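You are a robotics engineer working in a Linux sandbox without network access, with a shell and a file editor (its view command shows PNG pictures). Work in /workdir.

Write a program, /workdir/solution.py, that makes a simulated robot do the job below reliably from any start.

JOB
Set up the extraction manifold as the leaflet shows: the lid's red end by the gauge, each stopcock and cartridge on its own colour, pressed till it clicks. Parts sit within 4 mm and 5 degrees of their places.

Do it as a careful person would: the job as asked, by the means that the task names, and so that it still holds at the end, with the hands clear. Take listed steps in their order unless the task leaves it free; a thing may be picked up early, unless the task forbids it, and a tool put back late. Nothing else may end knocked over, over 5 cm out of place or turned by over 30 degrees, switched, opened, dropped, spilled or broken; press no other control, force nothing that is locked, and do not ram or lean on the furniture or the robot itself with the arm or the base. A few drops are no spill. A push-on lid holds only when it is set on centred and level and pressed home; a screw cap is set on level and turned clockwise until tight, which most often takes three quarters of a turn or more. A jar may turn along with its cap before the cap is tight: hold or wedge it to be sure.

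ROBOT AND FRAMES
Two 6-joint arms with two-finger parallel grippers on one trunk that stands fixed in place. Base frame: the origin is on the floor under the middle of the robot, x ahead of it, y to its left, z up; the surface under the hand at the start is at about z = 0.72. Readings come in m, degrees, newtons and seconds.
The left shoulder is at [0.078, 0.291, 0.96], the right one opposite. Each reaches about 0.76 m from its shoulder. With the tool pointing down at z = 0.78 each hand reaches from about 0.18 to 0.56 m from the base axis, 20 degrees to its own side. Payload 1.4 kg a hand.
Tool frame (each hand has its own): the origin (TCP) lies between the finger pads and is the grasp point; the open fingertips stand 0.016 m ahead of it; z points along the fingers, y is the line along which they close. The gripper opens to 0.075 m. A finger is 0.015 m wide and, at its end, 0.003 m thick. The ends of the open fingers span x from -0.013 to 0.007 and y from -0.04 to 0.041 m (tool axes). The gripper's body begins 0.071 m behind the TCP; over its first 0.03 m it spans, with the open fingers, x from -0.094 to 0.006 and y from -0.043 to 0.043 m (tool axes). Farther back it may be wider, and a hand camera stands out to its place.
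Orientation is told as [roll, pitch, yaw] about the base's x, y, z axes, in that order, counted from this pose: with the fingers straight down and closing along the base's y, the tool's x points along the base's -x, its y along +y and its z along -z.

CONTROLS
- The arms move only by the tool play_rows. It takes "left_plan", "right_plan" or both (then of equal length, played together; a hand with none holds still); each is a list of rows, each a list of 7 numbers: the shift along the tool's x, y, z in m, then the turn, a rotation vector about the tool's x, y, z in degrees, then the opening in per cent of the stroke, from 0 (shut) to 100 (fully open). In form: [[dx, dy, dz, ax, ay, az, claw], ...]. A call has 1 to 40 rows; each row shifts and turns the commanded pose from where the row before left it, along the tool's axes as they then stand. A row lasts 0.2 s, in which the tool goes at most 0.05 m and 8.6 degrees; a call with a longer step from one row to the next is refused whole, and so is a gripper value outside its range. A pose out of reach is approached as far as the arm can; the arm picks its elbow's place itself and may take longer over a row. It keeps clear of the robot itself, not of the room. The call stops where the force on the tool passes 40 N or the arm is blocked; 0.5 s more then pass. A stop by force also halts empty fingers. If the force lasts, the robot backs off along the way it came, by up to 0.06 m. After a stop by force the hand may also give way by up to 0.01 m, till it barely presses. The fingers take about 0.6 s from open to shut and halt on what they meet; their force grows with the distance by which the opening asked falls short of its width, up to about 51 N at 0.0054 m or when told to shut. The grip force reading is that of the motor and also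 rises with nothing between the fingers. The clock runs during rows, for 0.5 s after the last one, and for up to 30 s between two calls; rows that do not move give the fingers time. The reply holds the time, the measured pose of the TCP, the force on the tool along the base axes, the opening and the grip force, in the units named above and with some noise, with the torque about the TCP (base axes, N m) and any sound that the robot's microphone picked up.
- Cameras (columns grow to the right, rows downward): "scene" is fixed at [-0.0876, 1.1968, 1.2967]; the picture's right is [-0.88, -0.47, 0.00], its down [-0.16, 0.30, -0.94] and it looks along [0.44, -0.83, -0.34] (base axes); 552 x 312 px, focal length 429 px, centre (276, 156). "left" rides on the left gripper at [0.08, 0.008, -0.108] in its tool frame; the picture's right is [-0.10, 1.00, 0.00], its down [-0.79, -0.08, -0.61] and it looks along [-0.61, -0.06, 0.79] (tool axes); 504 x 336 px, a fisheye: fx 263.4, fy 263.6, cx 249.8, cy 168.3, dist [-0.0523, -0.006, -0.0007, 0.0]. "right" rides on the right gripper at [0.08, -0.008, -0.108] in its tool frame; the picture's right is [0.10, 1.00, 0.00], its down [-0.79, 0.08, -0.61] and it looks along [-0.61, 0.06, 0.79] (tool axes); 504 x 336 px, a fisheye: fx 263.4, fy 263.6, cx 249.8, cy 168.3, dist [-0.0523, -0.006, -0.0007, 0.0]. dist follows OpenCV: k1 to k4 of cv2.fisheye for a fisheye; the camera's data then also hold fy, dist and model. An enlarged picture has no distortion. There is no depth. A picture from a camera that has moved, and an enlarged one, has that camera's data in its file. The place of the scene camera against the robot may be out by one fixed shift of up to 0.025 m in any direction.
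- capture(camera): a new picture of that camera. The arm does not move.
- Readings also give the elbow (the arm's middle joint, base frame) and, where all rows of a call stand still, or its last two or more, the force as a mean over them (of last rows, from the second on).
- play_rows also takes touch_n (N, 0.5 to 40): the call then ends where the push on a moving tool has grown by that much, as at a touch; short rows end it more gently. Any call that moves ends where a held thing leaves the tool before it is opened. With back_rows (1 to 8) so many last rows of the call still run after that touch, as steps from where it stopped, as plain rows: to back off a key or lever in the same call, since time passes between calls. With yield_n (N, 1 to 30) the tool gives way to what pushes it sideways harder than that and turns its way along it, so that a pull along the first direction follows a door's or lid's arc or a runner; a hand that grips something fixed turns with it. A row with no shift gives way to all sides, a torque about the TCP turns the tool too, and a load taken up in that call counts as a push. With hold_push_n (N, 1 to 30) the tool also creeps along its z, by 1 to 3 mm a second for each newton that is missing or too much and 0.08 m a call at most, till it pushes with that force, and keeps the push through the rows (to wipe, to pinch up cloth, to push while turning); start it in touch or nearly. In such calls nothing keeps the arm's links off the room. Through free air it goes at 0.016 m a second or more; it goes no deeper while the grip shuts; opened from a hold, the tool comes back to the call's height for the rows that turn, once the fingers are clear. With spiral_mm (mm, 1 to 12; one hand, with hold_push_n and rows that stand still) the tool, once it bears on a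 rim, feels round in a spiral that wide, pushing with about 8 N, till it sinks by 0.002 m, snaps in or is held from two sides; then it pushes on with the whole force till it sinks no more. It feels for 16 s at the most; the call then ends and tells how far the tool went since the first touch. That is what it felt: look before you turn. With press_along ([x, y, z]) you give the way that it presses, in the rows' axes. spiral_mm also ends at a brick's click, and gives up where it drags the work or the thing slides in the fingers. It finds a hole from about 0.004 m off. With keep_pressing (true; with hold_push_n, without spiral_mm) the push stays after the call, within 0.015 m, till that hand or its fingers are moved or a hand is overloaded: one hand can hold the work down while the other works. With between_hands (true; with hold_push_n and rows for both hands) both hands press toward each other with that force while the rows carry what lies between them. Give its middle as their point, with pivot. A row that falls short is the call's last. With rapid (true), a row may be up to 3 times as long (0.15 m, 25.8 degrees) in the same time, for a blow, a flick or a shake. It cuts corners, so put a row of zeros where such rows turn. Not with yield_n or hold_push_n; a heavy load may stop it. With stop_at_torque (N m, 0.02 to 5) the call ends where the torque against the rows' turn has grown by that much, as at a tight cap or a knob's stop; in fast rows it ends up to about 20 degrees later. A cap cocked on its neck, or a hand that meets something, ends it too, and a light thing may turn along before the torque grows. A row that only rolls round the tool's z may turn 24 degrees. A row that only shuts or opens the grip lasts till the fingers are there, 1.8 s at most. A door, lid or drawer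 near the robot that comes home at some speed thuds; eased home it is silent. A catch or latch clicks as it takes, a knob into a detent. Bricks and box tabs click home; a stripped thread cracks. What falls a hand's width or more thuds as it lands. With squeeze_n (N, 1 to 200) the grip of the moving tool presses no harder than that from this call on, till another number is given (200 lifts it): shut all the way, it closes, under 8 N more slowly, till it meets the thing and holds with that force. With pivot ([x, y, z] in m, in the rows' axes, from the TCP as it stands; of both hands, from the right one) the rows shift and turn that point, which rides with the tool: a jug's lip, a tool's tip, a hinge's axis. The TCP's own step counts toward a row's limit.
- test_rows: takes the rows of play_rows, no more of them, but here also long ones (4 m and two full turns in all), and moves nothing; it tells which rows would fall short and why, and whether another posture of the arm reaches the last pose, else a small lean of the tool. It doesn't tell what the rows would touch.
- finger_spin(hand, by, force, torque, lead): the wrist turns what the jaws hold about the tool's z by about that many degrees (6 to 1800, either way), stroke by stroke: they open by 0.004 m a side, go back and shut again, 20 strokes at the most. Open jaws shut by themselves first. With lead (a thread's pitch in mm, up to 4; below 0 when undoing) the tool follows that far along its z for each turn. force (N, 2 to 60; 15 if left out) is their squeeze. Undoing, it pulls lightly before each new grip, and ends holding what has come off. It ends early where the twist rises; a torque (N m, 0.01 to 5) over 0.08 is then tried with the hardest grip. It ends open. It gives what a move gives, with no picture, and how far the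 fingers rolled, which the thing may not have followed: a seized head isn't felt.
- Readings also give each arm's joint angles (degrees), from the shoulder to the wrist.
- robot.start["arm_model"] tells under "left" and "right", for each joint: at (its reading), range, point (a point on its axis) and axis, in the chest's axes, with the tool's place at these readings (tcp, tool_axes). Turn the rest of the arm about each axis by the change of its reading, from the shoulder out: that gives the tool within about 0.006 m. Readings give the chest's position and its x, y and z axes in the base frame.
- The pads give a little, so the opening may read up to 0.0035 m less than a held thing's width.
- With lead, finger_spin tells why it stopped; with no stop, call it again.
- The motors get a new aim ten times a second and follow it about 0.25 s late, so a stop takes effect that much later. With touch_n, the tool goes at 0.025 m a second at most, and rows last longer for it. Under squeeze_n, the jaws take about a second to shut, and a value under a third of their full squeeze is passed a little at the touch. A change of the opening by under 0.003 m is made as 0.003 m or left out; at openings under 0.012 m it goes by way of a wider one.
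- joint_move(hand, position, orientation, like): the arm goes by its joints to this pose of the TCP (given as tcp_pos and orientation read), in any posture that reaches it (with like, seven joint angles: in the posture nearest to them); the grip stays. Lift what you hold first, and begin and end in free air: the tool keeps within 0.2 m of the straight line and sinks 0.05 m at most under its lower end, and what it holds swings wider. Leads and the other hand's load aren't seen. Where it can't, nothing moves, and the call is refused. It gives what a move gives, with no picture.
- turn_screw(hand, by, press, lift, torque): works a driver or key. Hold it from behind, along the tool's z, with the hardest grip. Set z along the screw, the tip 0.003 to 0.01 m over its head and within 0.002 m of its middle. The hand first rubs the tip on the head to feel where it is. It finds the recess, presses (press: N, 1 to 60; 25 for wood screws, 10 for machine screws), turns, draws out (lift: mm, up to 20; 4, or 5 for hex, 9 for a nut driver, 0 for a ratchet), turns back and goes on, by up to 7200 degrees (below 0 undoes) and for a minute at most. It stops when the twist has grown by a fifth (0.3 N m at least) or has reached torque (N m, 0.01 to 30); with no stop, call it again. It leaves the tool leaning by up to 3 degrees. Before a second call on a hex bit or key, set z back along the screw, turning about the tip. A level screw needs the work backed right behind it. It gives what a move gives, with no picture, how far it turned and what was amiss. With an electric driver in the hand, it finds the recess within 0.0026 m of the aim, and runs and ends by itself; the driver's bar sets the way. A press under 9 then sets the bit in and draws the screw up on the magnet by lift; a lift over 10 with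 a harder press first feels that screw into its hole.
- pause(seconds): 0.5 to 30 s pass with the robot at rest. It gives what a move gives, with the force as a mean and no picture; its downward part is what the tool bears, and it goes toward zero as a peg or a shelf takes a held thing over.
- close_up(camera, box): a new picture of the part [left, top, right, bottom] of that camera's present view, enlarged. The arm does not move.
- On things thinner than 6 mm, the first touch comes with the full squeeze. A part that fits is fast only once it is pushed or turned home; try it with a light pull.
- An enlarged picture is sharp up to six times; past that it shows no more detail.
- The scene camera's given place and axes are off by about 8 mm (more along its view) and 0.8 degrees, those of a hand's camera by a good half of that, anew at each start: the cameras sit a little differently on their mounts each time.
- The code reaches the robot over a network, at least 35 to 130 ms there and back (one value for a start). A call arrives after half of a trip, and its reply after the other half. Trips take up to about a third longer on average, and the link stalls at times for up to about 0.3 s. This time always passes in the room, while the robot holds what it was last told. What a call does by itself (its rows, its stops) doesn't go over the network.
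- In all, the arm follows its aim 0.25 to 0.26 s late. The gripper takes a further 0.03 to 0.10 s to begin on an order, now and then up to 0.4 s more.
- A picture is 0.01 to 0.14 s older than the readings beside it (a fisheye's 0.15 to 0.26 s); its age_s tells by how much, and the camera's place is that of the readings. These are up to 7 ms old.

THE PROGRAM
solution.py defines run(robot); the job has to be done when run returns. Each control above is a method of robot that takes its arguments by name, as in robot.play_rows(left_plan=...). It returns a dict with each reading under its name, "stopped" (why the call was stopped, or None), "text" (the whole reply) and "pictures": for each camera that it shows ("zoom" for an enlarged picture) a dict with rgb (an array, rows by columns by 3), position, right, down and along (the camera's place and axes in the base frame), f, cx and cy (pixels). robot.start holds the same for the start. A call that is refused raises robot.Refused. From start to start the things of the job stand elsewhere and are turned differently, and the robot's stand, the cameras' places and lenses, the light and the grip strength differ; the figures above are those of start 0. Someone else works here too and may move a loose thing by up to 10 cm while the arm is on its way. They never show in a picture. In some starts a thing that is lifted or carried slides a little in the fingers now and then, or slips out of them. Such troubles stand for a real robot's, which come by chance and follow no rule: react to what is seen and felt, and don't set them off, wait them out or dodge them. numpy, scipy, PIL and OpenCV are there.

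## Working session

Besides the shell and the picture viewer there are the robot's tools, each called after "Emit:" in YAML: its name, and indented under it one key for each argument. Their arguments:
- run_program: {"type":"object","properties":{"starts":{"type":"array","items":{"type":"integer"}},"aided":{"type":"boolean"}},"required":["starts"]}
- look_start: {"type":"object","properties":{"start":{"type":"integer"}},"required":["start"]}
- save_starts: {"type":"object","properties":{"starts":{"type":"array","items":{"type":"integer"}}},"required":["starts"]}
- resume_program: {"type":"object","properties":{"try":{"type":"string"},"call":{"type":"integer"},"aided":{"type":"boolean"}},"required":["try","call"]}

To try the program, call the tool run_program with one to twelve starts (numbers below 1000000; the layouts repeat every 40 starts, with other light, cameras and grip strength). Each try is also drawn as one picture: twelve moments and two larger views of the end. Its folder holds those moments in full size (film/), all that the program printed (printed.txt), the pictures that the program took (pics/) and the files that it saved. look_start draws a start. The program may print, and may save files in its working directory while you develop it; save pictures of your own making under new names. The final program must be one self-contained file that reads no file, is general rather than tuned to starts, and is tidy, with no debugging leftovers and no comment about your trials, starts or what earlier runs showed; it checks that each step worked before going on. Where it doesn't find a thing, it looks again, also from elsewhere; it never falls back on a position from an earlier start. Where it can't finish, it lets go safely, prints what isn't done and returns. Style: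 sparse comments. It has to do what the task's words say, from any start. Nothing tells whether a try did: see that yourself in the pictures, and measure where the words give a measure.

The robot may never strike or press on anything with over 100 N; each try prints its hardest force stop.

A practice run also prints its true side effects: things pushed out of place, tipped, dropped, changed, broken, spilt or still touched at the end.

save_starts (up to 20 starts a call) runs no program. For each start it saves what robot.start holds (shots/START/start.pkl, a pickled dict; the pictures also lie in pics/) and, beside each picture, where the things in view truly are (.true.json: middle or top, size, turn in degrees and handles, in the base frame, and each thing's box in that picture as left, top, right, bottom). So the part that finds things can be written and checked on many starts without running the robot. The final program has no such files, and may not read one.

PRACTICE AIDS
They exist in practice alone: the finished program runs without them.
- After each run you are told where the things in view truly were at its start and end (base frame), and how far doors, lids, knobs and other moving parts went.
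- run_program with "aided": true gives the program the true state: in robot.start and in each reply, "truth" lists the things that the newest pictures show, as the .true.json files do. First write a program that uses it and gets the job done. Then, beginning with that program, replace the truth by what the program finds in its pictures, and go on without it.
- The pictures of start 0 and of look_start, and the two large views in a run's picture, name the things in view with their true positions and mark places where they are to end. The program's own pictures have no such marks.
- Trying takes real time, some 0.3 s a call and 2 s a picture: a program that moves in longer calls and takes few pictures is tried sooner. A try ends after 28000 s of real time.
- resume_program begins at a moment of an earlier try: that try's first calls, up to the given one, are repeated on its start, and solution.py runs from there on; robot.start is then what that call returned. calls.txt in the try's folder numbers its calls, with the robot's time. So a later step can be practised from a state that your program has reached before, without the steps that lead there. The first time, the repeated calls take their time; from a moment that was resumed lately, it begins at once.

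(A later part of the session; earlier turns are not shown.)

View /workdir/v/a.png

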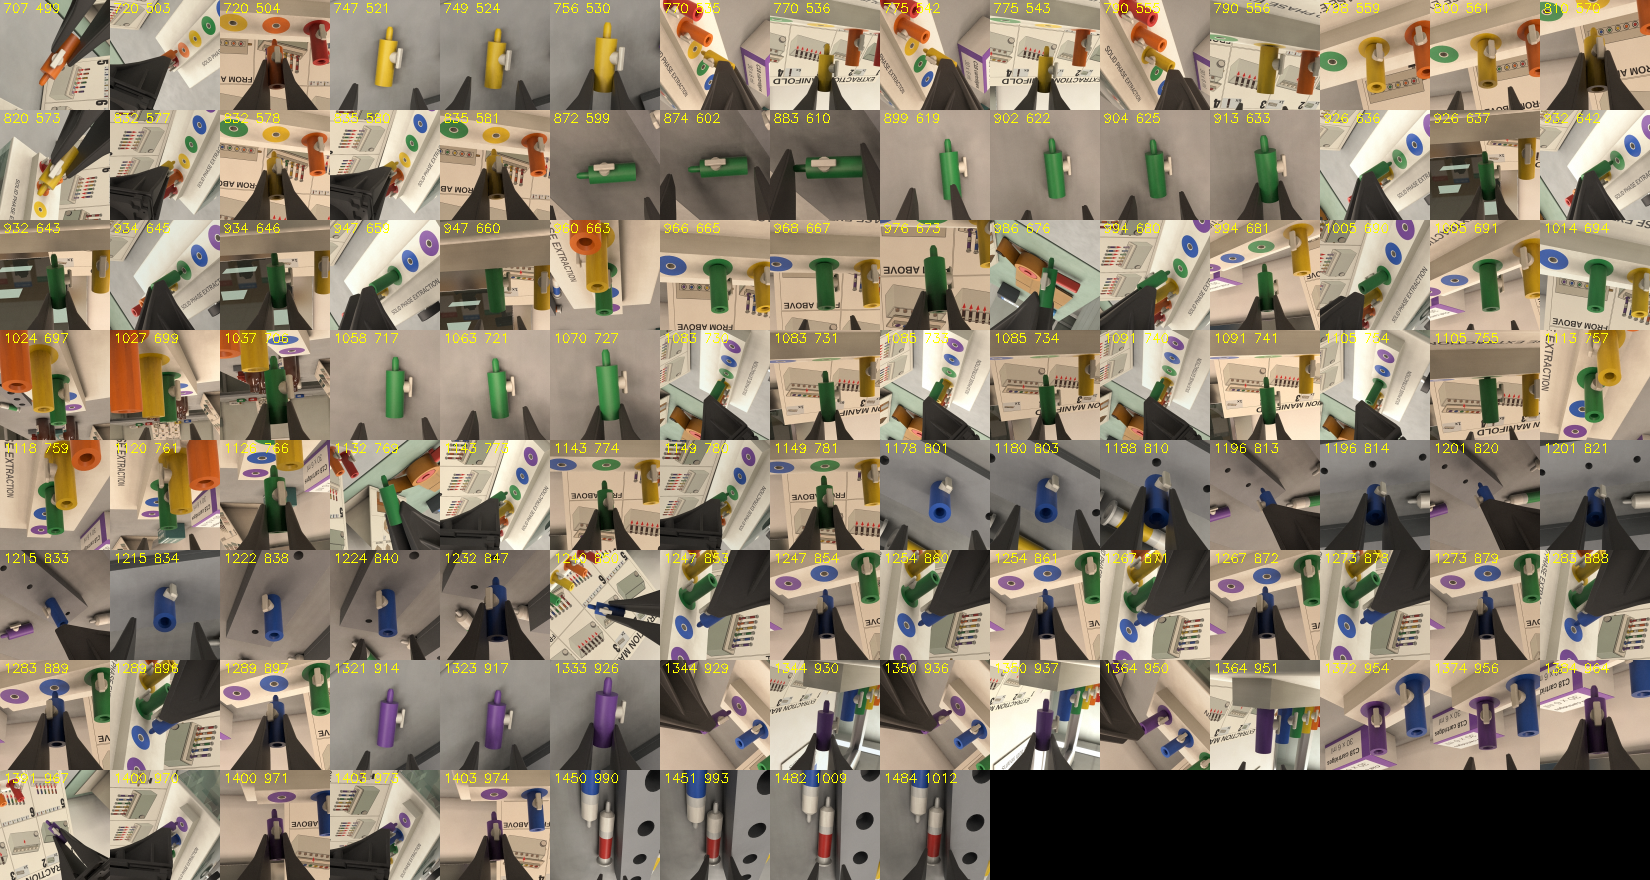

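View /workdir/v/b.png

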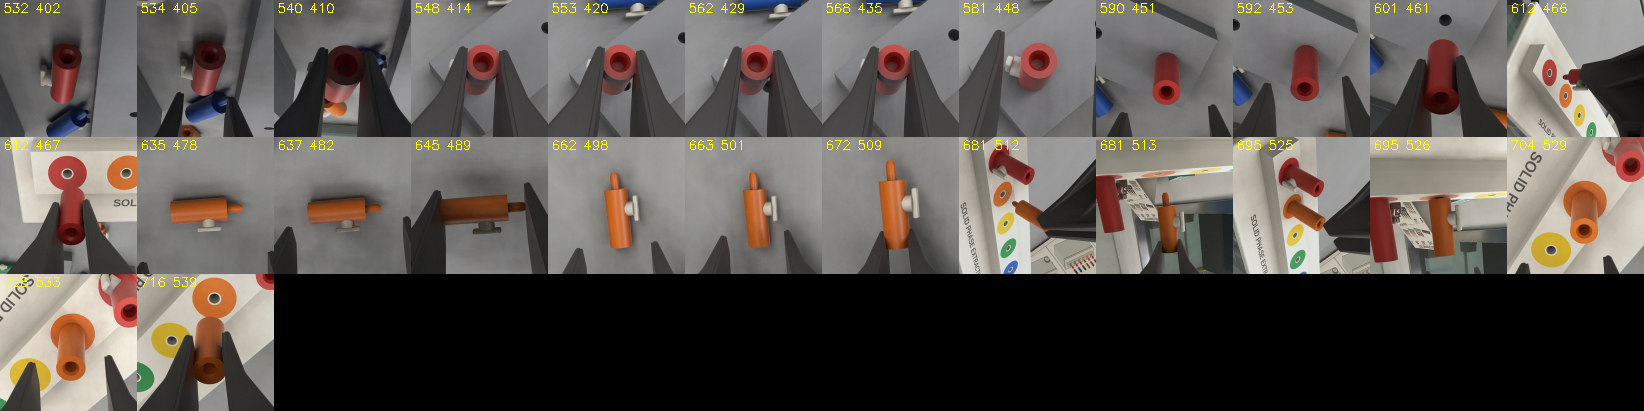

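```bash
cd /workdir && cat src/72_eyes.py
```

```text
# ---------------------------------------------------------------- moving the arms, and looking again

GOOD = {"tank": 0.24, "carrier": 0.42, "lid": 0.42, "vial": 0.31, "stopcock": 0.28, "cartridge": 0.34,
        "vial rack": 0.3, "stopcock rack": 0.3, "cartridge rack": 0.3}
LOOKOUTS = np.array([(x, y, TABLE) for x in (0.35, 0.57) for y in (-0.46, -0.22, 0.02, 0.26, 0.5)])
# What a part may come to lie on: how high, and how well it must fit to be believed.
SHELVES = {"lid": (0.015, 0.55), "stopcock rack": (0.018, 0.35), "cartridge rack": (0.032, 0.35)}
RETREATS = PARKED + np.outer((75, 50, 25, 0), (DEG, 0, 0, 0, 0, 0))


class Barred(Failed):
    """No way was found for the arm, and it has not moved."""


class Missing(Failed):
    def __init__(self, thing):
        super().__init__(f"the {thing} is not where it was")
        thing.lost = True


def resting(thing):
    """How well the pose of a thing at rest is known, as seen from a hand."""
    spin = 0.3 if thing.kind == "stopcock" else 0.01
    if thing.kind not in LYING:
        return spread_matrix((0.004, 0.004, 0.003), (0.007, 0.007, 0.02))
    if thing.upright:
        return spread_matrix((0.004, 0.004, 0.003), (0.025, 0.025, spin))
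    return spread_matrix((0.003, 0.006, 0.006), (0.2, 0.015, spin), frame_along(thing.axis, EZ))


def in_hand(arm):
    """A held thing lies midway between the pads, and may have slid or swung along them."""
    if arm.held.kind in LYING:
        prior = spread_matrix((0.003, 0.0006, 0.003), (0.02, 0.08, 0.02), arm.tool[:3, :3])
    else:
        prior = spread_matrix((0.003, 0.001, 0.003), (0.06, 0.08, 0.02), arm.held.pose[:3, :3])
    if arm.held.kind == "stopcock":
        spin = np.outer(*[np.r_[0, 0, 0, arm.held.axis]] * 2)
        prior = (np.eye(6) - spin) @ prior @ (np.eye(6) - spin) + spin / 0.2 ** 2
    lever = np.eye(6)
    lever[:3, 3:] = -skew(apply(arm.tool, PADS) - arm.held.centre)
    return lever.T @ prior @ lever


def wedged(carrier, tank, end):
    """The carrier with one end down in the tank and the other on its rim."""
    return Thing(carrier.kind, tank.pose @ pose(turn(1, -end * 27 * DEG), (end * 0.016, 0, 0.064)))


def unmistaken(thing, views, others):
    """The fit of a resting thing, or that of a lookalike where it suits the views better."""
    found, small = pinpoint([thing], resting(thing), views, others), thing.kind in LYING
    if found.quality > 0.65 and thing.kind != "carrier":
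        return found
    rivals = [pinpoint([guess], resting(guess), views, others) for guess in lookalikes(thing if small else found.thing)]
    if thing.kind == "carrier":
        return max([found, *rivals], key=lambda one: one.support + 4 * (one is found))
    return best([rival for rival in rivals if rival.quality > found.quality + (0 if small else 0.12)]) or found


def trusted(found):
    return found.quality > GOOD[found.thing.kind] + 3 / (found.count + 10)


def miscoloured(found, others):
    """Whether a part of another colour suits the pictures much better."""
    def worth(colour):
        guess = replace(found.thing, colour=colour)
        return sum(o.scores().sum() for view in found.views for o in outlines_of([guess], view, others, 0.002))

    return found.thing.kind in PARTS and found.quality < 0.7 and max(map(worth, range(6))) > 1.4 * worth(found.thing.colour)


def fit_pair(groups, priors, views, others, anchor):
    """Fits two groups of things in the views of one or both hands; the anchor group ties the cameras together."""
    def place(k, seen_in):
        found = pinpoint(groups[k], priors[k], seen_in, others + groups[1 - k])
        if trusted(found):
            groups[k] = [t.moved(found.thing.pose @ inv(groups[k][0].pose)) for t in groups[k]]

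    groups, views = list(groups), list(views)
    place(anchor, views[-1:])
    if len(views) > 1:
        seen = locate(groups[anchor], spread_matrix(0.004, 0.01), views[:1], others + groups[1 - anchor])
        views[0] = views[0].moved(inv(seen.change))
    place(1 - anchor, views)
    return fit_all(groups, priors + [LOOSE, FIXED][-len(views):], views, others, 0.002)


class Eyes(Bench):
    def go(self, arm, goal, gap=None):
        around = self.space(arm.held, arm=arm), max(arm.gap, gap or 0), load_of(arm)
        hubs = RETREATS[around[0].clearance(*arm_spheres(arm, RETREATS, *around[1:]), 0.03) > 0.025]
        for stops in [arm.q, goal], *([arm.q, hub, goal] for hub in hubs):
            legs = [clear_path(arm, a, b, *around) for a, b in zip(stops, stops[1:])]
            if all(legs):
                break
        else:
            raise Barred("no free way for the arm")
        path = [arm.q]
        for q in sum(legs, []):
            if span(path[-1], q) > 0:
                path += arm.joint_path(q, path[-1], 0.8 if arm.weight else 1.1) + [q]
        note("travel", arm.side, len(path), goal / DEG)
        aims, before = arm.aims_for(path[1:] + [goal] * 2), arm.motor
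        rows = arm.rows(aims[:len(aims) // 2])
        if gap and not arm.held:
            arm.set_gap(gap)
        if play({arm: rows + arm.rows(aims[len(aims) // 2:])}):
            raise Failed("the arm was stopped on its way")
        if span(arm.q, goal) > 0.06 and abs(arm.stray).max() < 2.2 * DEG:
            raise Failed("the arm fell short")
        if abs(arm.stray).max() > 2.2 * DEG:
            arm.anchor()
            arm.follow([goal], False)
        else:
            arm.learn(before)
        note("arrived", (arm.q - goal) / DEG)

    def travel(self, arm, goal, gap=None):
        """Takes the arm through free air to these joint angles; the other arm makes way."""
        other = arm.other
        sweep = arm_spheres(arm, np.linspace(arm.q, goal, 12), max(arm.gap, gap or 0), load_of(arm))
        clear = (q for q in [other.q, *RETREATS] if Space(arm_solids(other, q)).clearance(*sweep, 0.04).min() > 0.028)
        aside = next(clear, PARKED)
        if span(other.q, aside) > 0.03:
            self.go(other, aside)
        self.go(arm, goal, gap)

    def withdraw(self, arm):
        """Lifts the hand straight up till it is clear of everything."""
        heights = np.arange(0, 0.15, 0.01)
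        q, slack = reachable(arm, shifted(arm.tool, heights[:, None] * EZ))
        spheres = arm_spheres(arm, q, arm.gap, load_of(arm))
        tight = (self.space(arm.held).clearance(*spheres) < 0.008) | (headroom(*spheres) < 0.04)
        if tight[0]:
            arm.rise(heights[tight & (slack > -3 * DEG)].max(initial=0) + 0.01)

    def watch(self, arms, point, worth):
        """Takes one of these hands to the worthiest place from which its camera sees the point."""
        choices = []
        for arm in arms:
            other, camera = arm.other, arm.tool @ arm.mount
            q, eyes = vantages(arm, point)
            if unit(apply(inv(camera), point)) @ (0, -0.3, 0.95) > 0.95:
                q, eyes = np.r_[q, [arm.q]], np.r_[eyes, [camera[:3, 3]]]
            score = worth(eyes - point) - 0.3 * span(q, arm.q) + 0.15 * (span(q, arm.q) == 0)
            centres, radii = arm_spheres(other, other.q[None], other.gap)
            for spot in point + np.outer((0, 0.012), EZ):
                score -= 0.7 * (self.space(other.held).solids.cast(spot, unit(eyes - spot))[0] < norm(eyes - spot))
            order = np.argsort(-score)
            order = order[in_sight(eyes[order], point, centres[0], radii + 0.003)][:600]
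            score[order] -= 0.4 * ~in_sight(eyes[order], point + 0.012 * EZ, centres[0], radii + 0.001)
            order = order[np.argsort(-score[order])][:300]
            if len(order):
                spheres = arm_spheres(arm, q[order], arm.gap if arm.held else STROKE, load_of(arm))
                room = self.space(arm.held, arm=arm).clearance(*spheres, 0.04)
                choices += [(score[k], arm, q[k]) for k in order[(room > 0.03) & (headroom(*spheres) > 0.12)][:48:8]]
        for score, arm, q in sorted(choices, key=lambda choice: -choice[0]):
            note("watch", arm.side, score)
            with suppress(Barred):
                if span(q, arm.q) > 0:
                    (self.go if arm.other.held else self.travel)(arm, q, STROKE)
                return arm
        return None

    # -- measuring

    def forget_corrections(self):
        for arm in self.arms:
            arm.correct(-arm.bias)

    def adopt(self, thing, place, arms):
        """Takes over a measured pose. A small shift is put down to the arms; returns their correction."""
        shift = replace(thing, pose=place).centre - thing.centre
        excess = shift * (1, 1, 0) * max(1 - 0.004 / (norm(shift[:2]) + 1e-9), 0)
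        self.relocate(thing, shifted(place, -shift))
        self.relocate(thing.root, shifted(thing.root.pose, excess))
        for arm in arms:
            arm.correct(excess - shift)
        return pose(None, excess - shift)

    def spot(self, arm, thing, earlier=()):
        """Checks a resting thing's pose from where the hand is, and that of a rack that it lies close to."""
        views = [*earlier, self.zoom(arm, thing.corners, 0.015)]
        found = unmistaken(thing, views, self.others(thing))
        note_fit("spot", [thing], [found], self.others(thing))
        if not trusted(found) or miscoloured(found, self.others(thing)):
            raise Missing(thing)
        view = views[-1].moved(self.adopt(thing, found.thing.pose, [arm]))
        for rack in (t for t in self.hemming(thing, 0.015) if t.kind != "tank"):
            found = locate([rack], resting(rack), [view], self.others(rack))
            note_fit("rack", [rack], [found], self.others(rack))
            if found.quality > 0.5:
                self.relocate(rack, found.thing.pose)
        if not thing.upright and not earlier:
            self.spot_neighbours(arm, thing)
        return view

    def spot_neighbours(self, arm, thing):
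        """Takes note of parts that have come to lie beside this one."""
        overhead = Overhead([self.picture(arm)], (thing.centre[:2] - 0.08, thing.centre[:2] + 0.08))
        for colour in range(6):
            loose = {t.kind: t for t in self.things if t.colour == colour and t is not thing and not t.fast}
            others = self.others(*loose.values())
            for found in find_lying(loose, colour, overhead, others) if loose else ():
                part = loose[found.thing.kind]
                note_fit("beside", [part], [found], others)
                if found.quality > 0.55 and all(norm(t.centre - found.thing.centre) > 0.005 for t in self.others()):
                    note("MOVED", part)
                    part.pose, part.host, part.depth, part.lost = found.thing.pose, None, 0.0, False

    def spot_lid(self, arm, lid):
        """Finds how the loose lid lies on the tank: level, or with either side dropped in."""
        views, others = [self.zoom(arm, lid.corners, 0.015)], self.others(lid)
        level = flat(*lid.at()[:2], lid.host.at(0.1135)[2], yaw_of(lid.pose))
        prior = spread_matrix((0.005, 0.005, 0.005), (0.025, 0.025, 0.015), level[:3, :3])
        found = best([locate([replace(lid, pose=level @ pose(turn(0, roll * DEG)))], prior, views, others) for roll in (0, -5, 5)])
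        note_fit("lid", [lid], [found], others)
        if not trusted(found):
            raise Missing(lid)
        self.relocate(lid, found.thing.pose)

    def check_hold(self, arm):
        thing = arm.held
        found = locate([thing], in_hand(arm), [self.zoom(arm, thing.corners, 0.01)], self.others(thing))
        note_fit("hold", [thing], [found], self.others(thing))
        if trusted(found):
            arm.hold(thing, found.thing.pose)

    def show_handle(self, arm):
        """Holds a stopcock up to the other hand's camera, to see how it is turned in the fingers."""
        thing, side = arm.held, SIDES[arm.side]
        x, y, azimuth, elevation, roll = np.array(list(product(
            (0.38, 0.46), (0, 0.12), np.array([70, 100, 130]) * DEG, np.array([20, 45]) * DEG, np.arange(0, 360, 15) * DEG))).T
        R = turn(2, -side * azimuth) @ turn(1, -elevation) @ turn(0, roll) @ turn(2, math.pi / 2)
        q, slack = reachable(arm, pose(R, np.c_[x, side * y, 0 * x + TABLE + 0.25]) @ arm.grasp)
        q = q[(slack > 3 * DEG) & (self.space(thing).clearance(*arm_spheres(arm, q, arm.gap, load_of(arm)), 0.04) > 0.03)]
        if not len(q):
            return
        with suppress(Barred):
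            self.travel(arm, q[span(q, arm.q).argmin()])
            if self.watch([arm.other], thing.centre, lambda way: -unit(way) @ thing.pose[:3, 1] - 2 * norm(way)):
                prior = spread_matrix(0.005, (0.04, 0.04, 0.3), thing.pose[:3, :3])
                found = pinpoint([thing], prior, [self.zoom(arm.other, thing.corners, 0.015)], [])
                note_fit("show", [thing], [found], [])
                if trusted(found):
                    arm.hold(thing, thing.pose @ flat(0, 0, 0, spin_between(thing.pose, found.thing.pose)))

    def sight(self, arm, helper, thing, station):
        """Measures a thing and its station's host in the same pictures, and returns the thing's pose if it was seen."""
        host, points = station.host, np.r_[thing.corners, [station.mouth]]
        groups = [[thing], [host.host, host] if host.kind == "stopcock" else [host]]
        host, others = groups[1][0], self.others(*groups[0], *groups[1])
        priors = [in_hand(arm) if arm.held else resting(thing), resting(host)]
        views = [self.zoom(a, points, 0.015) for a in (helper, arm) if a]
        tries = []
        for anchor in [0] if host.kind == "tank" else [1, 0]:
            if not tries or any(len(s) > 40 and s.mean() < 0.4 for found in tries[0] for s in found.scores):
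                tries.append(fit_pair(groups, priors, views, others, anchor))
        fits = max(tries, key=lambda pair: pair[0].quality + pair[1].quality)
        note_fit("sight", [thing, host], fits, others, groups[1][1:])
        if fits[1].quality < 0.7 * GOOD[host.kind] and (host.kind != "tank" or fits[1].count > 60):
            raise Missing(host)
        if trusted(fits[0]) and arm.held:
            spin = spin_between(thing.pose, fits[0].thing.pose) if thing.kind in LYING else 0
            arm.hold(thing, fits[0].thing.pose @ flat(0, 0, 0, -spin))
        if helper:
            helper.correct(apply(fits[0].views[0].pose @ inv(views[0].pose), station.mouth) - station.mouth)
        correction = self.adopt(host, fits[1].thing.pose, [a for a in (helper, arm) if a]) if trusted(fits[1]) else np.eye(4)
        return correction @ fits[0].thing.pose if trusted(fits[0]) else None

    # -- searching

    def search(self, thing, holes=()):
        """Looks for a lost thing: where it last was, then all over the bench. A stack is told by its top."""
        stack = self.stack(thing)
        for t in stack:
            t.lost = False
        thing = max([thing] + [t for t in stack if t.kind in SIGNS and t.fast], key=lambda t: t.centre[2])
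        thing.lost, last = True, thing.centre * (1, 1, 0) + TABLE * EZ
        arms = [arm for arm in self.arms if not arm.weight]
        for arm in (arm for arm in self.arms if arm.weight):
            with suppress(Barred):
                self.travel(arm, RETREATS[1])
        for point in [last, *sorted(LOOKOUTS, key=lambda p: norm(p - last))]:
            views = []
            for angle in np.array([0, 120, 240]) * DEG:
                aside = heading(angle + math.atan2(point[1], point[0]))
                arm = self.watch(arms, point + 0.05 * aside + 0.05 * EZ, lambda way: -6 * norm(way - 0.1 * aside - 0.26 * EZ))
                if arm:
                    views.append(self.picture(arm))
            found = views and self.recognise(thing, holes, views, point)
            note_search(thing, found, views, self.others(thing))
            if found and found.quality > GOOD[thing.kind] + 0.05:
                if thing.kind in SIGNS and thing.fast:
                    root = thing.root
                    self.relocate(root, rested(root.moved(found.thing.pose @ inv(thing.pose))))
                else:
                    self.relocate(thing, found.thing.pose)
                    thing.host, thing.depth = found.thing.host, found.thing.depth
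                thing.lost = False
                self.count_vials()
                self.fence()
                return
        raise Stuck(f"the {thing} is nowhere to be seen")

    def recognise(self, thing, holes, views, point):
        """The best fit of a lost thing to views of the bench round this point."""
        def overhead(floor=TABLE):
            half = 0.25 if thing.kind in SIGNS or thing.host else 0.18
            return Overhead(views, (point[:2] - half, point[:2] + half), floor)

        def big(one, floor=TABLE):
            beside = [t for t in self.others(*self.stack(one.root)) if t.kind in SIGNS and one.kind not in WEIGHT]
            found = find_big(one.kind, overhead(floor), beside)
            if found and one.kind not in ("lid", "tank") and found.thing.pose[:3, 0] @ one.pose[:3, 0] < 0:
                found.thing.pose = found.thing.pose @ flat(0, 0, 0, math.pi)
            return found

        def near(kind):
            return [t for t in others if t.kind == kind and norm((t.centre - point)[:2]) < 0.22]

        others, fits = self.others(*self.stack(thing)), []
        if thing.kind in WEIGHT and not thing.fast:
            inside = [0.009] * (thing.kind == "carrier")
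            floors = [TABLE] + [tank.at(height)[2] for tank in near("tank") for height in [0.114] + inside]
            guesses = [found.thing for floor in floors for found in [big(thing, floor)] if found]
            guesses += [wedged(thing, tank, end) for tank in near("tank") for end in (-1, 1) if inside]
            fits = [self.lodged(guess, views) for guess in guesses]
        elif thing.kind in SIGNS:
            fits = [big(thing, thing.at()[2] if thing.fast else TABLE)]
        else:
            rack = thing.host and "rack" in thing.host.kind and big(thing.host)
            if rack and trusted(rack):
                self.relocate(thing.host, rack.thing.pose)
            fits = find_lying([thing.kind], thing.colour, overhead(), others)
            for shelf in sum(map(near, SHELVES), []):
                height, least = SHELVES[shelf.kind]
                fits += [f for f in find_lying([thing.kind], thing.colour, overhead(shelf.at(height)[2]), others)
                         if f.quality > least and Space([shelf.hull]).clearance(f.thing.centre[None, None], np.zeros(1))[0] < 0.012]
        for hole in (h for h in holes if thing.kind in LYING and norm((h.mouth - point)[:2]) < 0.2):
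            guess = Thing(thing.kind, hole.seat, thing.colour, hole.host, hole.depth + hole.drop)
            fits.append(pinpoint([guess], resting(guess), views, others))
        return best([f for f in fits if f and all(norm(t.middle - f.thing.middle) > 0.01 for t in others)])

    def lodged(self, guess, views):
        """A carrier or lid may rest aslant on something, and in or on the tank."""
        loose = spread_matrix((0.008, 0.008, 0.01), (0.12, 0.06, 0.04), guess.pose[:3, :3])
        found, aslant, tank = fit([guess], resting(guess), views, [], 0.002), locate([guess], loose, views, []), self.the("tank")
        found = aslant if aslant.quality > found.quality + 0.08 else found
        x, y, z = apply(inv(tank.pose), found.thing.at())
        if abs(x) < 0.12 and abs(y) < 0.05:
            found.thing.host, found.thing.depth = tank, max(EXTENT["tank"][2] - z, 0)
        return found
```

```bash
cd /workdir && cat src/80_job.py && cat src/70_bench.py
```

```text
# ---------------------------------------------------------------- the job

STEPS = ("carrier", "vial", "lid", "stopcock", "cartridge")
FLOOR = 0.009
# Seconds after which no further attempt is begun.
PATIENCE = 4000


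class Job(Hands):
    def need(self, kind, colour=UNKNOWN):
        """The thing as it is known; one that hasn't been seen yet counts as lost."""
        if not self.the(kind, colour):
            rack = self.the(kind + " rack")
            self.things.append(Thing(kind, rack.pose if rack else flat(0.45, 0, TABLE, 0), colour, lost=True))
        return self.the(kind, colour)

    def found(self, kind):
        if self.need(kind).lost:
            self.search(self.the(kind))
        return self.the(kind)

    def take_stock(self):
        """Finds everything before anything is moved."""
        self.survey()
        for kind in SIGNS:
            try:
                self.found(kind)
            except (Failed, self.robot.Refused):
                self.things.remove(self.the(kind))
        for kind, colour in product(PARTS, range(6)):
            with suppress(Failed, self.robot.Refused):
                self.catch_up(self.need(kind, colour), [])

    def vacant(self, stations, thing):
        return [s for s in stations if all(norm(t.at() - s.pose[:3, 3]) > 0.012 for t in self.others(thing) if t.kind in LYING)]

    def port(self, colour):
        return Station(self.the("lid"), flat(row(0.035)[colour], 0, 0.023, 0), 0.009, 1)

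    def socket(self, stopcock):
        return Station(stopcock, flat(0, 0, 0.032, 0), 0.009)

    def stops(self, thing):
        """Handy places to set the thing down for a new grip: its rack's holes, its port, or across the tank's rim."""
        rack = self.the(thing.kind + " rack")
        if thing.kind == "lid":
            return [Station(self.the("tank"), flat(x, 0, 0.118, yaw * DEG), 0, 0.5)
                    for x in (-0.05, 0, 0.05) for yaw in range(0, 360, 15) if 25 < yaw % 180 < 155]
        holes = [Station(rack, flat(x, 0, SEAT[thing.kind], 0), SUNK[thing.kind], 1) for x in row(0.04) if rack and not rack.lost]
        return self.vacant(holes, thing) + ([self.port(thing.colour)] if thing.kind == "stopcock" else [])

    def spots(self, thing):
        return self.stops(thing) + free_spots(thing, self.space(thing), 36)

    def refuges(self, thing, cost=0.0):
        """Where to leave a thing that can't go to its goal; if need be from just above the bench, at worst on its end."""
        spots = [replace(s, cost=s.cost + cost) for s in self.spots(thing)]
        lying = [s for s in spots if not s.upright]
        return (spots + [Station(None, shifted(s.pose, 0.007 * EZ), 0, s.cost + 10, drop=0.007) for s in lying]
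                + [Station(None, pose(None, s.pose[:3, 3]), 0, cost + 30) for s in lying])

    def plan(self, thing, goals, whim, limit):
        legs = []
        for relays in self.stops, self.spots:
            if not legs or legs[0].cost > 10 + whim:
                legs += filter(None, [route(thing, goals, lambda: relays(thing), self.arms, self.space(thing), whim, limit)])
        if not legs:
            raise Stuck(f"the {thing} can't be reached")
        return legs[-1]

    def holder(self, thing):
        return next((arm for arm in self.arms if arm.held is thing), None)

    def carry(self, thing, goals, mishaps, whim, limit):
        """One leg of the thing's way. After a mishap with the thing in hand, it is tried again or set down in turn."""
        aims, cost = goals if mishaps % 2 else [], 10
        if not self.holder(thing):
            leg = self.pick(thing, lambda: self.plan(thing, goals, whim, limit))
            aims, cost = goals if leg.station in goals else [leg.station], leg.cost + 6
            if thing.kind == "stopcock" and leg.station is goals[0]:
                self.show_handle(leg.arm)
        self.put(self.holder(thing), aims + self.refuges(thing, cost))

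    def catch_up(self, thing, goals):
        """Finds the thing again, and whatever else has to be known to move it."""
        for host in [t for t in self.things if t.lost and t.kind in SIGNS and t is not thing]:
            with suppress(Stuck):
                self.search(host)
            for t in self.stack(host):
                t.lost = False
        if thing.lost:
            sockets = [self.socket(t) for t in self.others(thing) if t.kind == "stopcock" and t.upright and thing.kind in PARTS]
            self.search(thing, goals + self.stops(thing) + sockets)

    def move(self, thing, shoves, limit):
        """Takes the thing to its place, in as many legs as it takes; tells whether it got there.

        Where all its grips cost more than the limit it is shoved first, so many times at most."""
        note("==", thing, shoves, limit)
        goals, mishaps, troubled, stuck = self.goals(thing), 0, False, False
        for count in range(10 + 2 * shoves):
            if self.arms[0].reply["time_s"] > PATIENCE:
                break
            try:
                if troubled:
                    self.recover()
                troubled = False
                self.catch_up(thing, goals)
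                if any(goal.holds(thing) for goal in goals):
                    thing.fast |= thing.kind in WEIGHT
                    note_checkpoint(self, thing)
                    return True
                if stuck:
                    self.shove(self.best_shove(thing))
                    shoves, stuck = shoves - 1, False
                else:
                    if thing.kind == "stopcock" and count > 3:
                        goals[-1].cost *= 0.6
                    self.carry(thing, goals, mishaps, 0.6 * max(mishaps, count - 3), limit)
            except Stuck as trouble:
                note("STUCK", trouble)
                if stuck or not shoves or thing.lost:
                    break
                stuck = True
            except (Failed, self.robot.Refused) as trouble:
                note("TROUBLE", trouble, thing.centre)
                mishaps, troubled, stuck = mishaps + 1, True, False
                for arm in self.arms:
                    arm.upsets = arm.upsets[-7:] + [arm.tool]
        self.let_go()
        return any(goal.holds(thing) for goal in goals)

    def let_go(self):
        """Sets down whatever is still held; at worst right where it is."""
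        for last in False, False, True:
            with suppress(Failed, self.robot.Refused):
                self.recover()
                for arm in self.arms:
                    if arm.held and last:
                        thing, arm.held = arm.held, None
                        arm.rise(TABLE + 0.002 - thing.corners[:, 2].min())
                        thing.lost, arm.weight = True, 0.0
                        self.recover()
                    elif arm.held:
                        self.put(arm, self.refuges(arm.held))

    # -- the leaflet's steps

    def goals(self, thing):
        if thing.kind == "carrier":
            return [Station(self.found("tank"), flat(0, 0, FLOOR + drop, yaw), 0.118 - FLOOR - drop, 100 * drop, drop=drop)
                    for drop in (0, 0.01, 0.02, 0.03) for yaw in (0, math.pi)]
        if thing.kind == "vial":
            return self.vacant([Station(self.the("carrier"), flat(x, 0, 0.004, 0), 0.063) for x in row(0.035)], thing)[:2]
        if thing.kind == "lid":
            return [Station(self.the("tank"), flat(0, 0, LID_SEAT, 0), 0.009)]
        if thing.kind == "stopcock":
            port = replace(self.port(thing.colour), cost=0, clicks=True)
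            return [replace(port, free_turn=False), replace(port, cost=12)]
        return [replace(self.socket(self.the("stopcock", thing.colour)), clicks=True)]

    def members(self, kind):
        if kind == "vial":
            self.found("vial rack")
            return [t for t in self.things if t.kind == "vial"]
        return [self.need(kind, colour) for colour in (range(6) if kind in PARTS else [UNKNOWN])]

    def place(self, things):
        """Brings all these things to their places, the easy ones first."""
        for shoves, daring in (0, 1), (0, 1), (4, 1.3), (3, 99):
            things = [t for t in things if not self.move(t, shoves, daring * (5 if t.kind in LYING else 2.2))]
        if things:
            raise Failed("not in place: " + ", ".join(map(str, things)))

    def lid_is_home(self):
        lid = self.the("lid")
        for _ in range(3):
            with suppress(Failed, self.robot.Refused):
                self.recover()
                self.catch_up(lid, [])
                self.secure_lid(lid)
                return True
        self.seat_lid(lid)
        lid.lost = False
        return False

    def park(self):
        self.let_go()
        for arm in self.arms:
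            with suppress(Failed, self.robot.Refused):
                self.travel(arm, RETREATS[1], STROKE)


def run(robot):
    job, steps, home = Job(robot), list(STEPS), True
    try:
        job.take_stock()
        while steps:
            job.place(job.members(steps[0]))
            if steps.pop(0) in PARTS:
                home = job.lid_is_home()
        print("The manifold is set up." if home else "All parts are on, but the lid is not seen to lie level in the tank.")
    except (Failed, robot.Refused) as trouble:
        print(f"Stopped ({trouble}). Steps not done: {', '.join(steps)}.")
    finally:
        job.park()
# ---------------------------------------------------------------- what the robot knows of the bench

SURVEY = np.array([
    (57, 48, 48, 80, 122, 31), (50, 20, 100, 45, 115, -10), (57, -10, 141, 19, 134, -69), (45, 25, 96, 60, 130, -107),
    (23, 18, 92, 54, 99, -104), (5, 0, 100, 72, 88, -15), (-29, -25, 145, 39, 60, 106), (-28, 6, 116, 37, 61, 108),
    (-41, 19, 99, 55, 55, 70), (-50, 0, 105, 68, 70, 0)]) * DEG
PARKED = np.array([-50, -22, 112, 75, 90, 0]) * DEG
PARTS = ("stopcock", "cartridge")


class Bench:
    def __init__(self, robot):
        self.robot = robot
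        self.arms = [Arm(robot, side) for side in SIDES]
        self.arms[0].other, self.arms[1].other = self.arms[::-1]
        self.things, self.posts, self.shoved, self.marks, self.outline = [], [], [], np.zeros((0, 3)), None

    def the(self, kind, colour=UNKNOWN):
        return next((t for t in self.things if t.kind == kind and t.colour == colour), None)

    def others(self, *these):
        return [t for t in self.things if t not in these and not t.lost]

    def space(self, *without, arm=None):
        """All that is in the way but these things; given an arm, the other arm too."""
        other = arm_solids(arm.other, arm.other.q) if arm else []
        return Space([BODY] + [t.hull for t in self.others(*without)] + self.posts + other, self.outline)

    def hemming(self, thing, within):
        """The racks, and the tank, that a part on the bench lies this close to."""
        loose = thing.kind in LYING and not thing.host
        fixtures = [t for t in self.others(thing) if loose and t.kind in SIGNS and t.kind not in WEIGHT]
        return [t for t in fixtures if Space([t.hull]).clearance(thing.corners[None], np.zeros(8), 0.1)[0] < within]

    def mate(self, part):
        """The part that this one lies nested with, nose in socket, if there is one."""
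        def inside(a, b):
            return Space([b.hull]).clearance(a.at(0.002)[None, None], np.zeros(1))[0] < -0.002

        lying = [t for t in self.others(part) if not t.upright and not part.upright]
        return next((t for t in lying if inside(t, part) or inside(part, t)), None)

    def stack(self, thing):
        """The thing and all that rests on it."""
        return [thing] + [u for t in self.things if t.host is thing for u in self.stack(t)]

    def relocate(self, thing, place):
        change = place @ inv(thing.pose)
        for t in self.stack(thing):
            t.pose = change @ t.pose

    # -- pictures

    def view(self, picture, arm):
        other = arm.other
        centres, radii = arm_spheres(other, other.q[None], other.gap)
        return View(picture, arm, (centres[0], radii + 0.001))

    def picture(self, arm):
        return self.view(self.robot.capture(camera=arm.side)["pictures"][arm.side], arm)

    def zoom(self, arm, points, margin):
        """An enlarged picture of these points and a margin round them."""
        local = apply(inv(arm.tool @ arm.mount), points)
        pixels = arm.lens.project(local)
        low, high = pixels.min(0), pixels.max(0)
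        size = max((high - low).max() + 2 * margin * arm.lens.f[0] / norm(local).mean(), 84)
        if size > 260:
            return self.picture(arm)
        corner = np.clip((low + high - size) / 2, 0, arm.lens.size - size - 1)
        box = [int(v) for v in (*corner, *(corner + size))]
        return self.view(self.robot.close_up(camera=arm.side, box=box)["pictures"]["zoom"], arm)

    # -- the first look round

    def survey(self):
        views = [View(self.robot.start["pictures"][arm.side], arm) for arm in self.arms]
        for arm in self.arms:
            arm.anchor()
        for goals in zip(SURVEY, SURVEY[::-1]):
            before = [arm.motor for arm in self.arms]
            play({arm: arm.rows(arm.aims_for(arm.joint_path(q, arm.q, 1) + [q] * 3)) for arm, q in zip(self.arms, goals)})
            for arm, motor in zip(self.arms, before):
                arm.learn(motor)
                views.append(self.picture(arm))
        self.interpret(views)

    def interpret(self, views):
        marks = calibrate(self.arms, views)
        for arm in self.arms:
            arm.cast = bench_cast([v for v in views if v.arm is arm])
        overhead = Overhead(views, BENCH)
        for kind in SIGNS:
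            found = find_big(kind, overhead, self.things)
            if found and found.quality > 0.3:
                self.things.append(found.thing)
        for colour in range(6):
            fits = find_lying(PARTS, colour, overhead, self.things)
            for kind in PARTS:
                if self.the(kind + " rack"):
                    fits += find_standing(kind, colour, overhead, self.the(kind + " rack"), self.things)
                found = best([f for f in fits if f.thing.kind == kind and f.thing.centre[0] < 0.7])
                if found and found.quality > 0.35:
                    self.things.append(found.thing)
        if not self.things:
            raise Failed("nothing was found on the bench")
        self.level(views, marks)
        self.outline = cv2.convexHull(np.float32([t.corners[:, :2] for t in self.things]).reshape(-1, 2))[:, 0]
        self.count_vials()
        self.marks = marks[(marks > (0.24, -0.9, TABLE + 0.012)).all(1) & (marks < (0.95, 0.9, 1.05)).all(1)]
        self.fence()

    def count_vials(self):
        rack = self.the("vial rack")
        if rack and not rack.lost and not self.the("vial"):
            self.things += [Thing("vial", rack.pose @ flat(x, 0, SEAT["vial"], 0), UNKNOWN, rack, SUNK["vial"]) for x in row(0.04)]

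    def fence(self):
        """Landmarks that belong to none of the job's things are kept away from."""
        self.posts = []
        self.marks = self.marks[self.space().clearance(self.marks[:, None], np.zeros(1), 0.03) > 0.025]
        self.posts = posts_under(self.marks)

    def level(self, views, marks):
        """Turns the robot's frame so that what rests on the bench rests at its height."""
        feet = [t.at() for t in self.things if t.kind in SIGNS]
        for part in (t for t in self.things if t.axis[2] < 0.5):
            loose = spread_matrix((0.005, 0.01, 0.01), (0.3, 0.01, 0.6), frame_along(part.axis, EZ))
            part.pose = fit([part], loose, best_views(part, views, 8), self.others(part), 0.003).thing.pose
            feet += [part.middle - LYING[part.kind][1] * EZ] * 2
        middle = np.array([0.45, 0, TABLE])
        feet = np.array(feet).reshape(-1, 3) - middle
        X = np.c_[feet[:, :2], np.ones(len(feet))]
        by_x, by_y, height = np.linalg.solve(X.T @ X + np.diag([0.01, 0.01, 0.1]), X.T @ feet[:, 2])
        change = shifted(turned(np.eye(4), (-by_y, by_x, 0), middle), -height * EZ)
        marks[:] = apply(change, marks)
        for arm in self.arms:
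            arm.base = change @ arm.base
        for thing in self.things:
            thing.pose = rested(replace(thing, pose=change @ thing.pose))


def rested(thing):
    """The nearest pose in which the thing rests on the bench or stands in its rack."""
    if thing.kind in LYING and thing.axis[2] < 0.7:
        x, y, _ = thing.middle
        roll = yaw_of(frame_along(thing.axis, EZ).T @ thing.pose[:3, :3])
        return laid(thing.kind, thing.colour, x, y, math.atan2(thing.axis[1], thing.axis[0]), roll, TABLE).pose
    return flat(*thing.centre[:2], TABLE + SEAT.get(thing.kind, 0), yaw_of(thing.pose))
```

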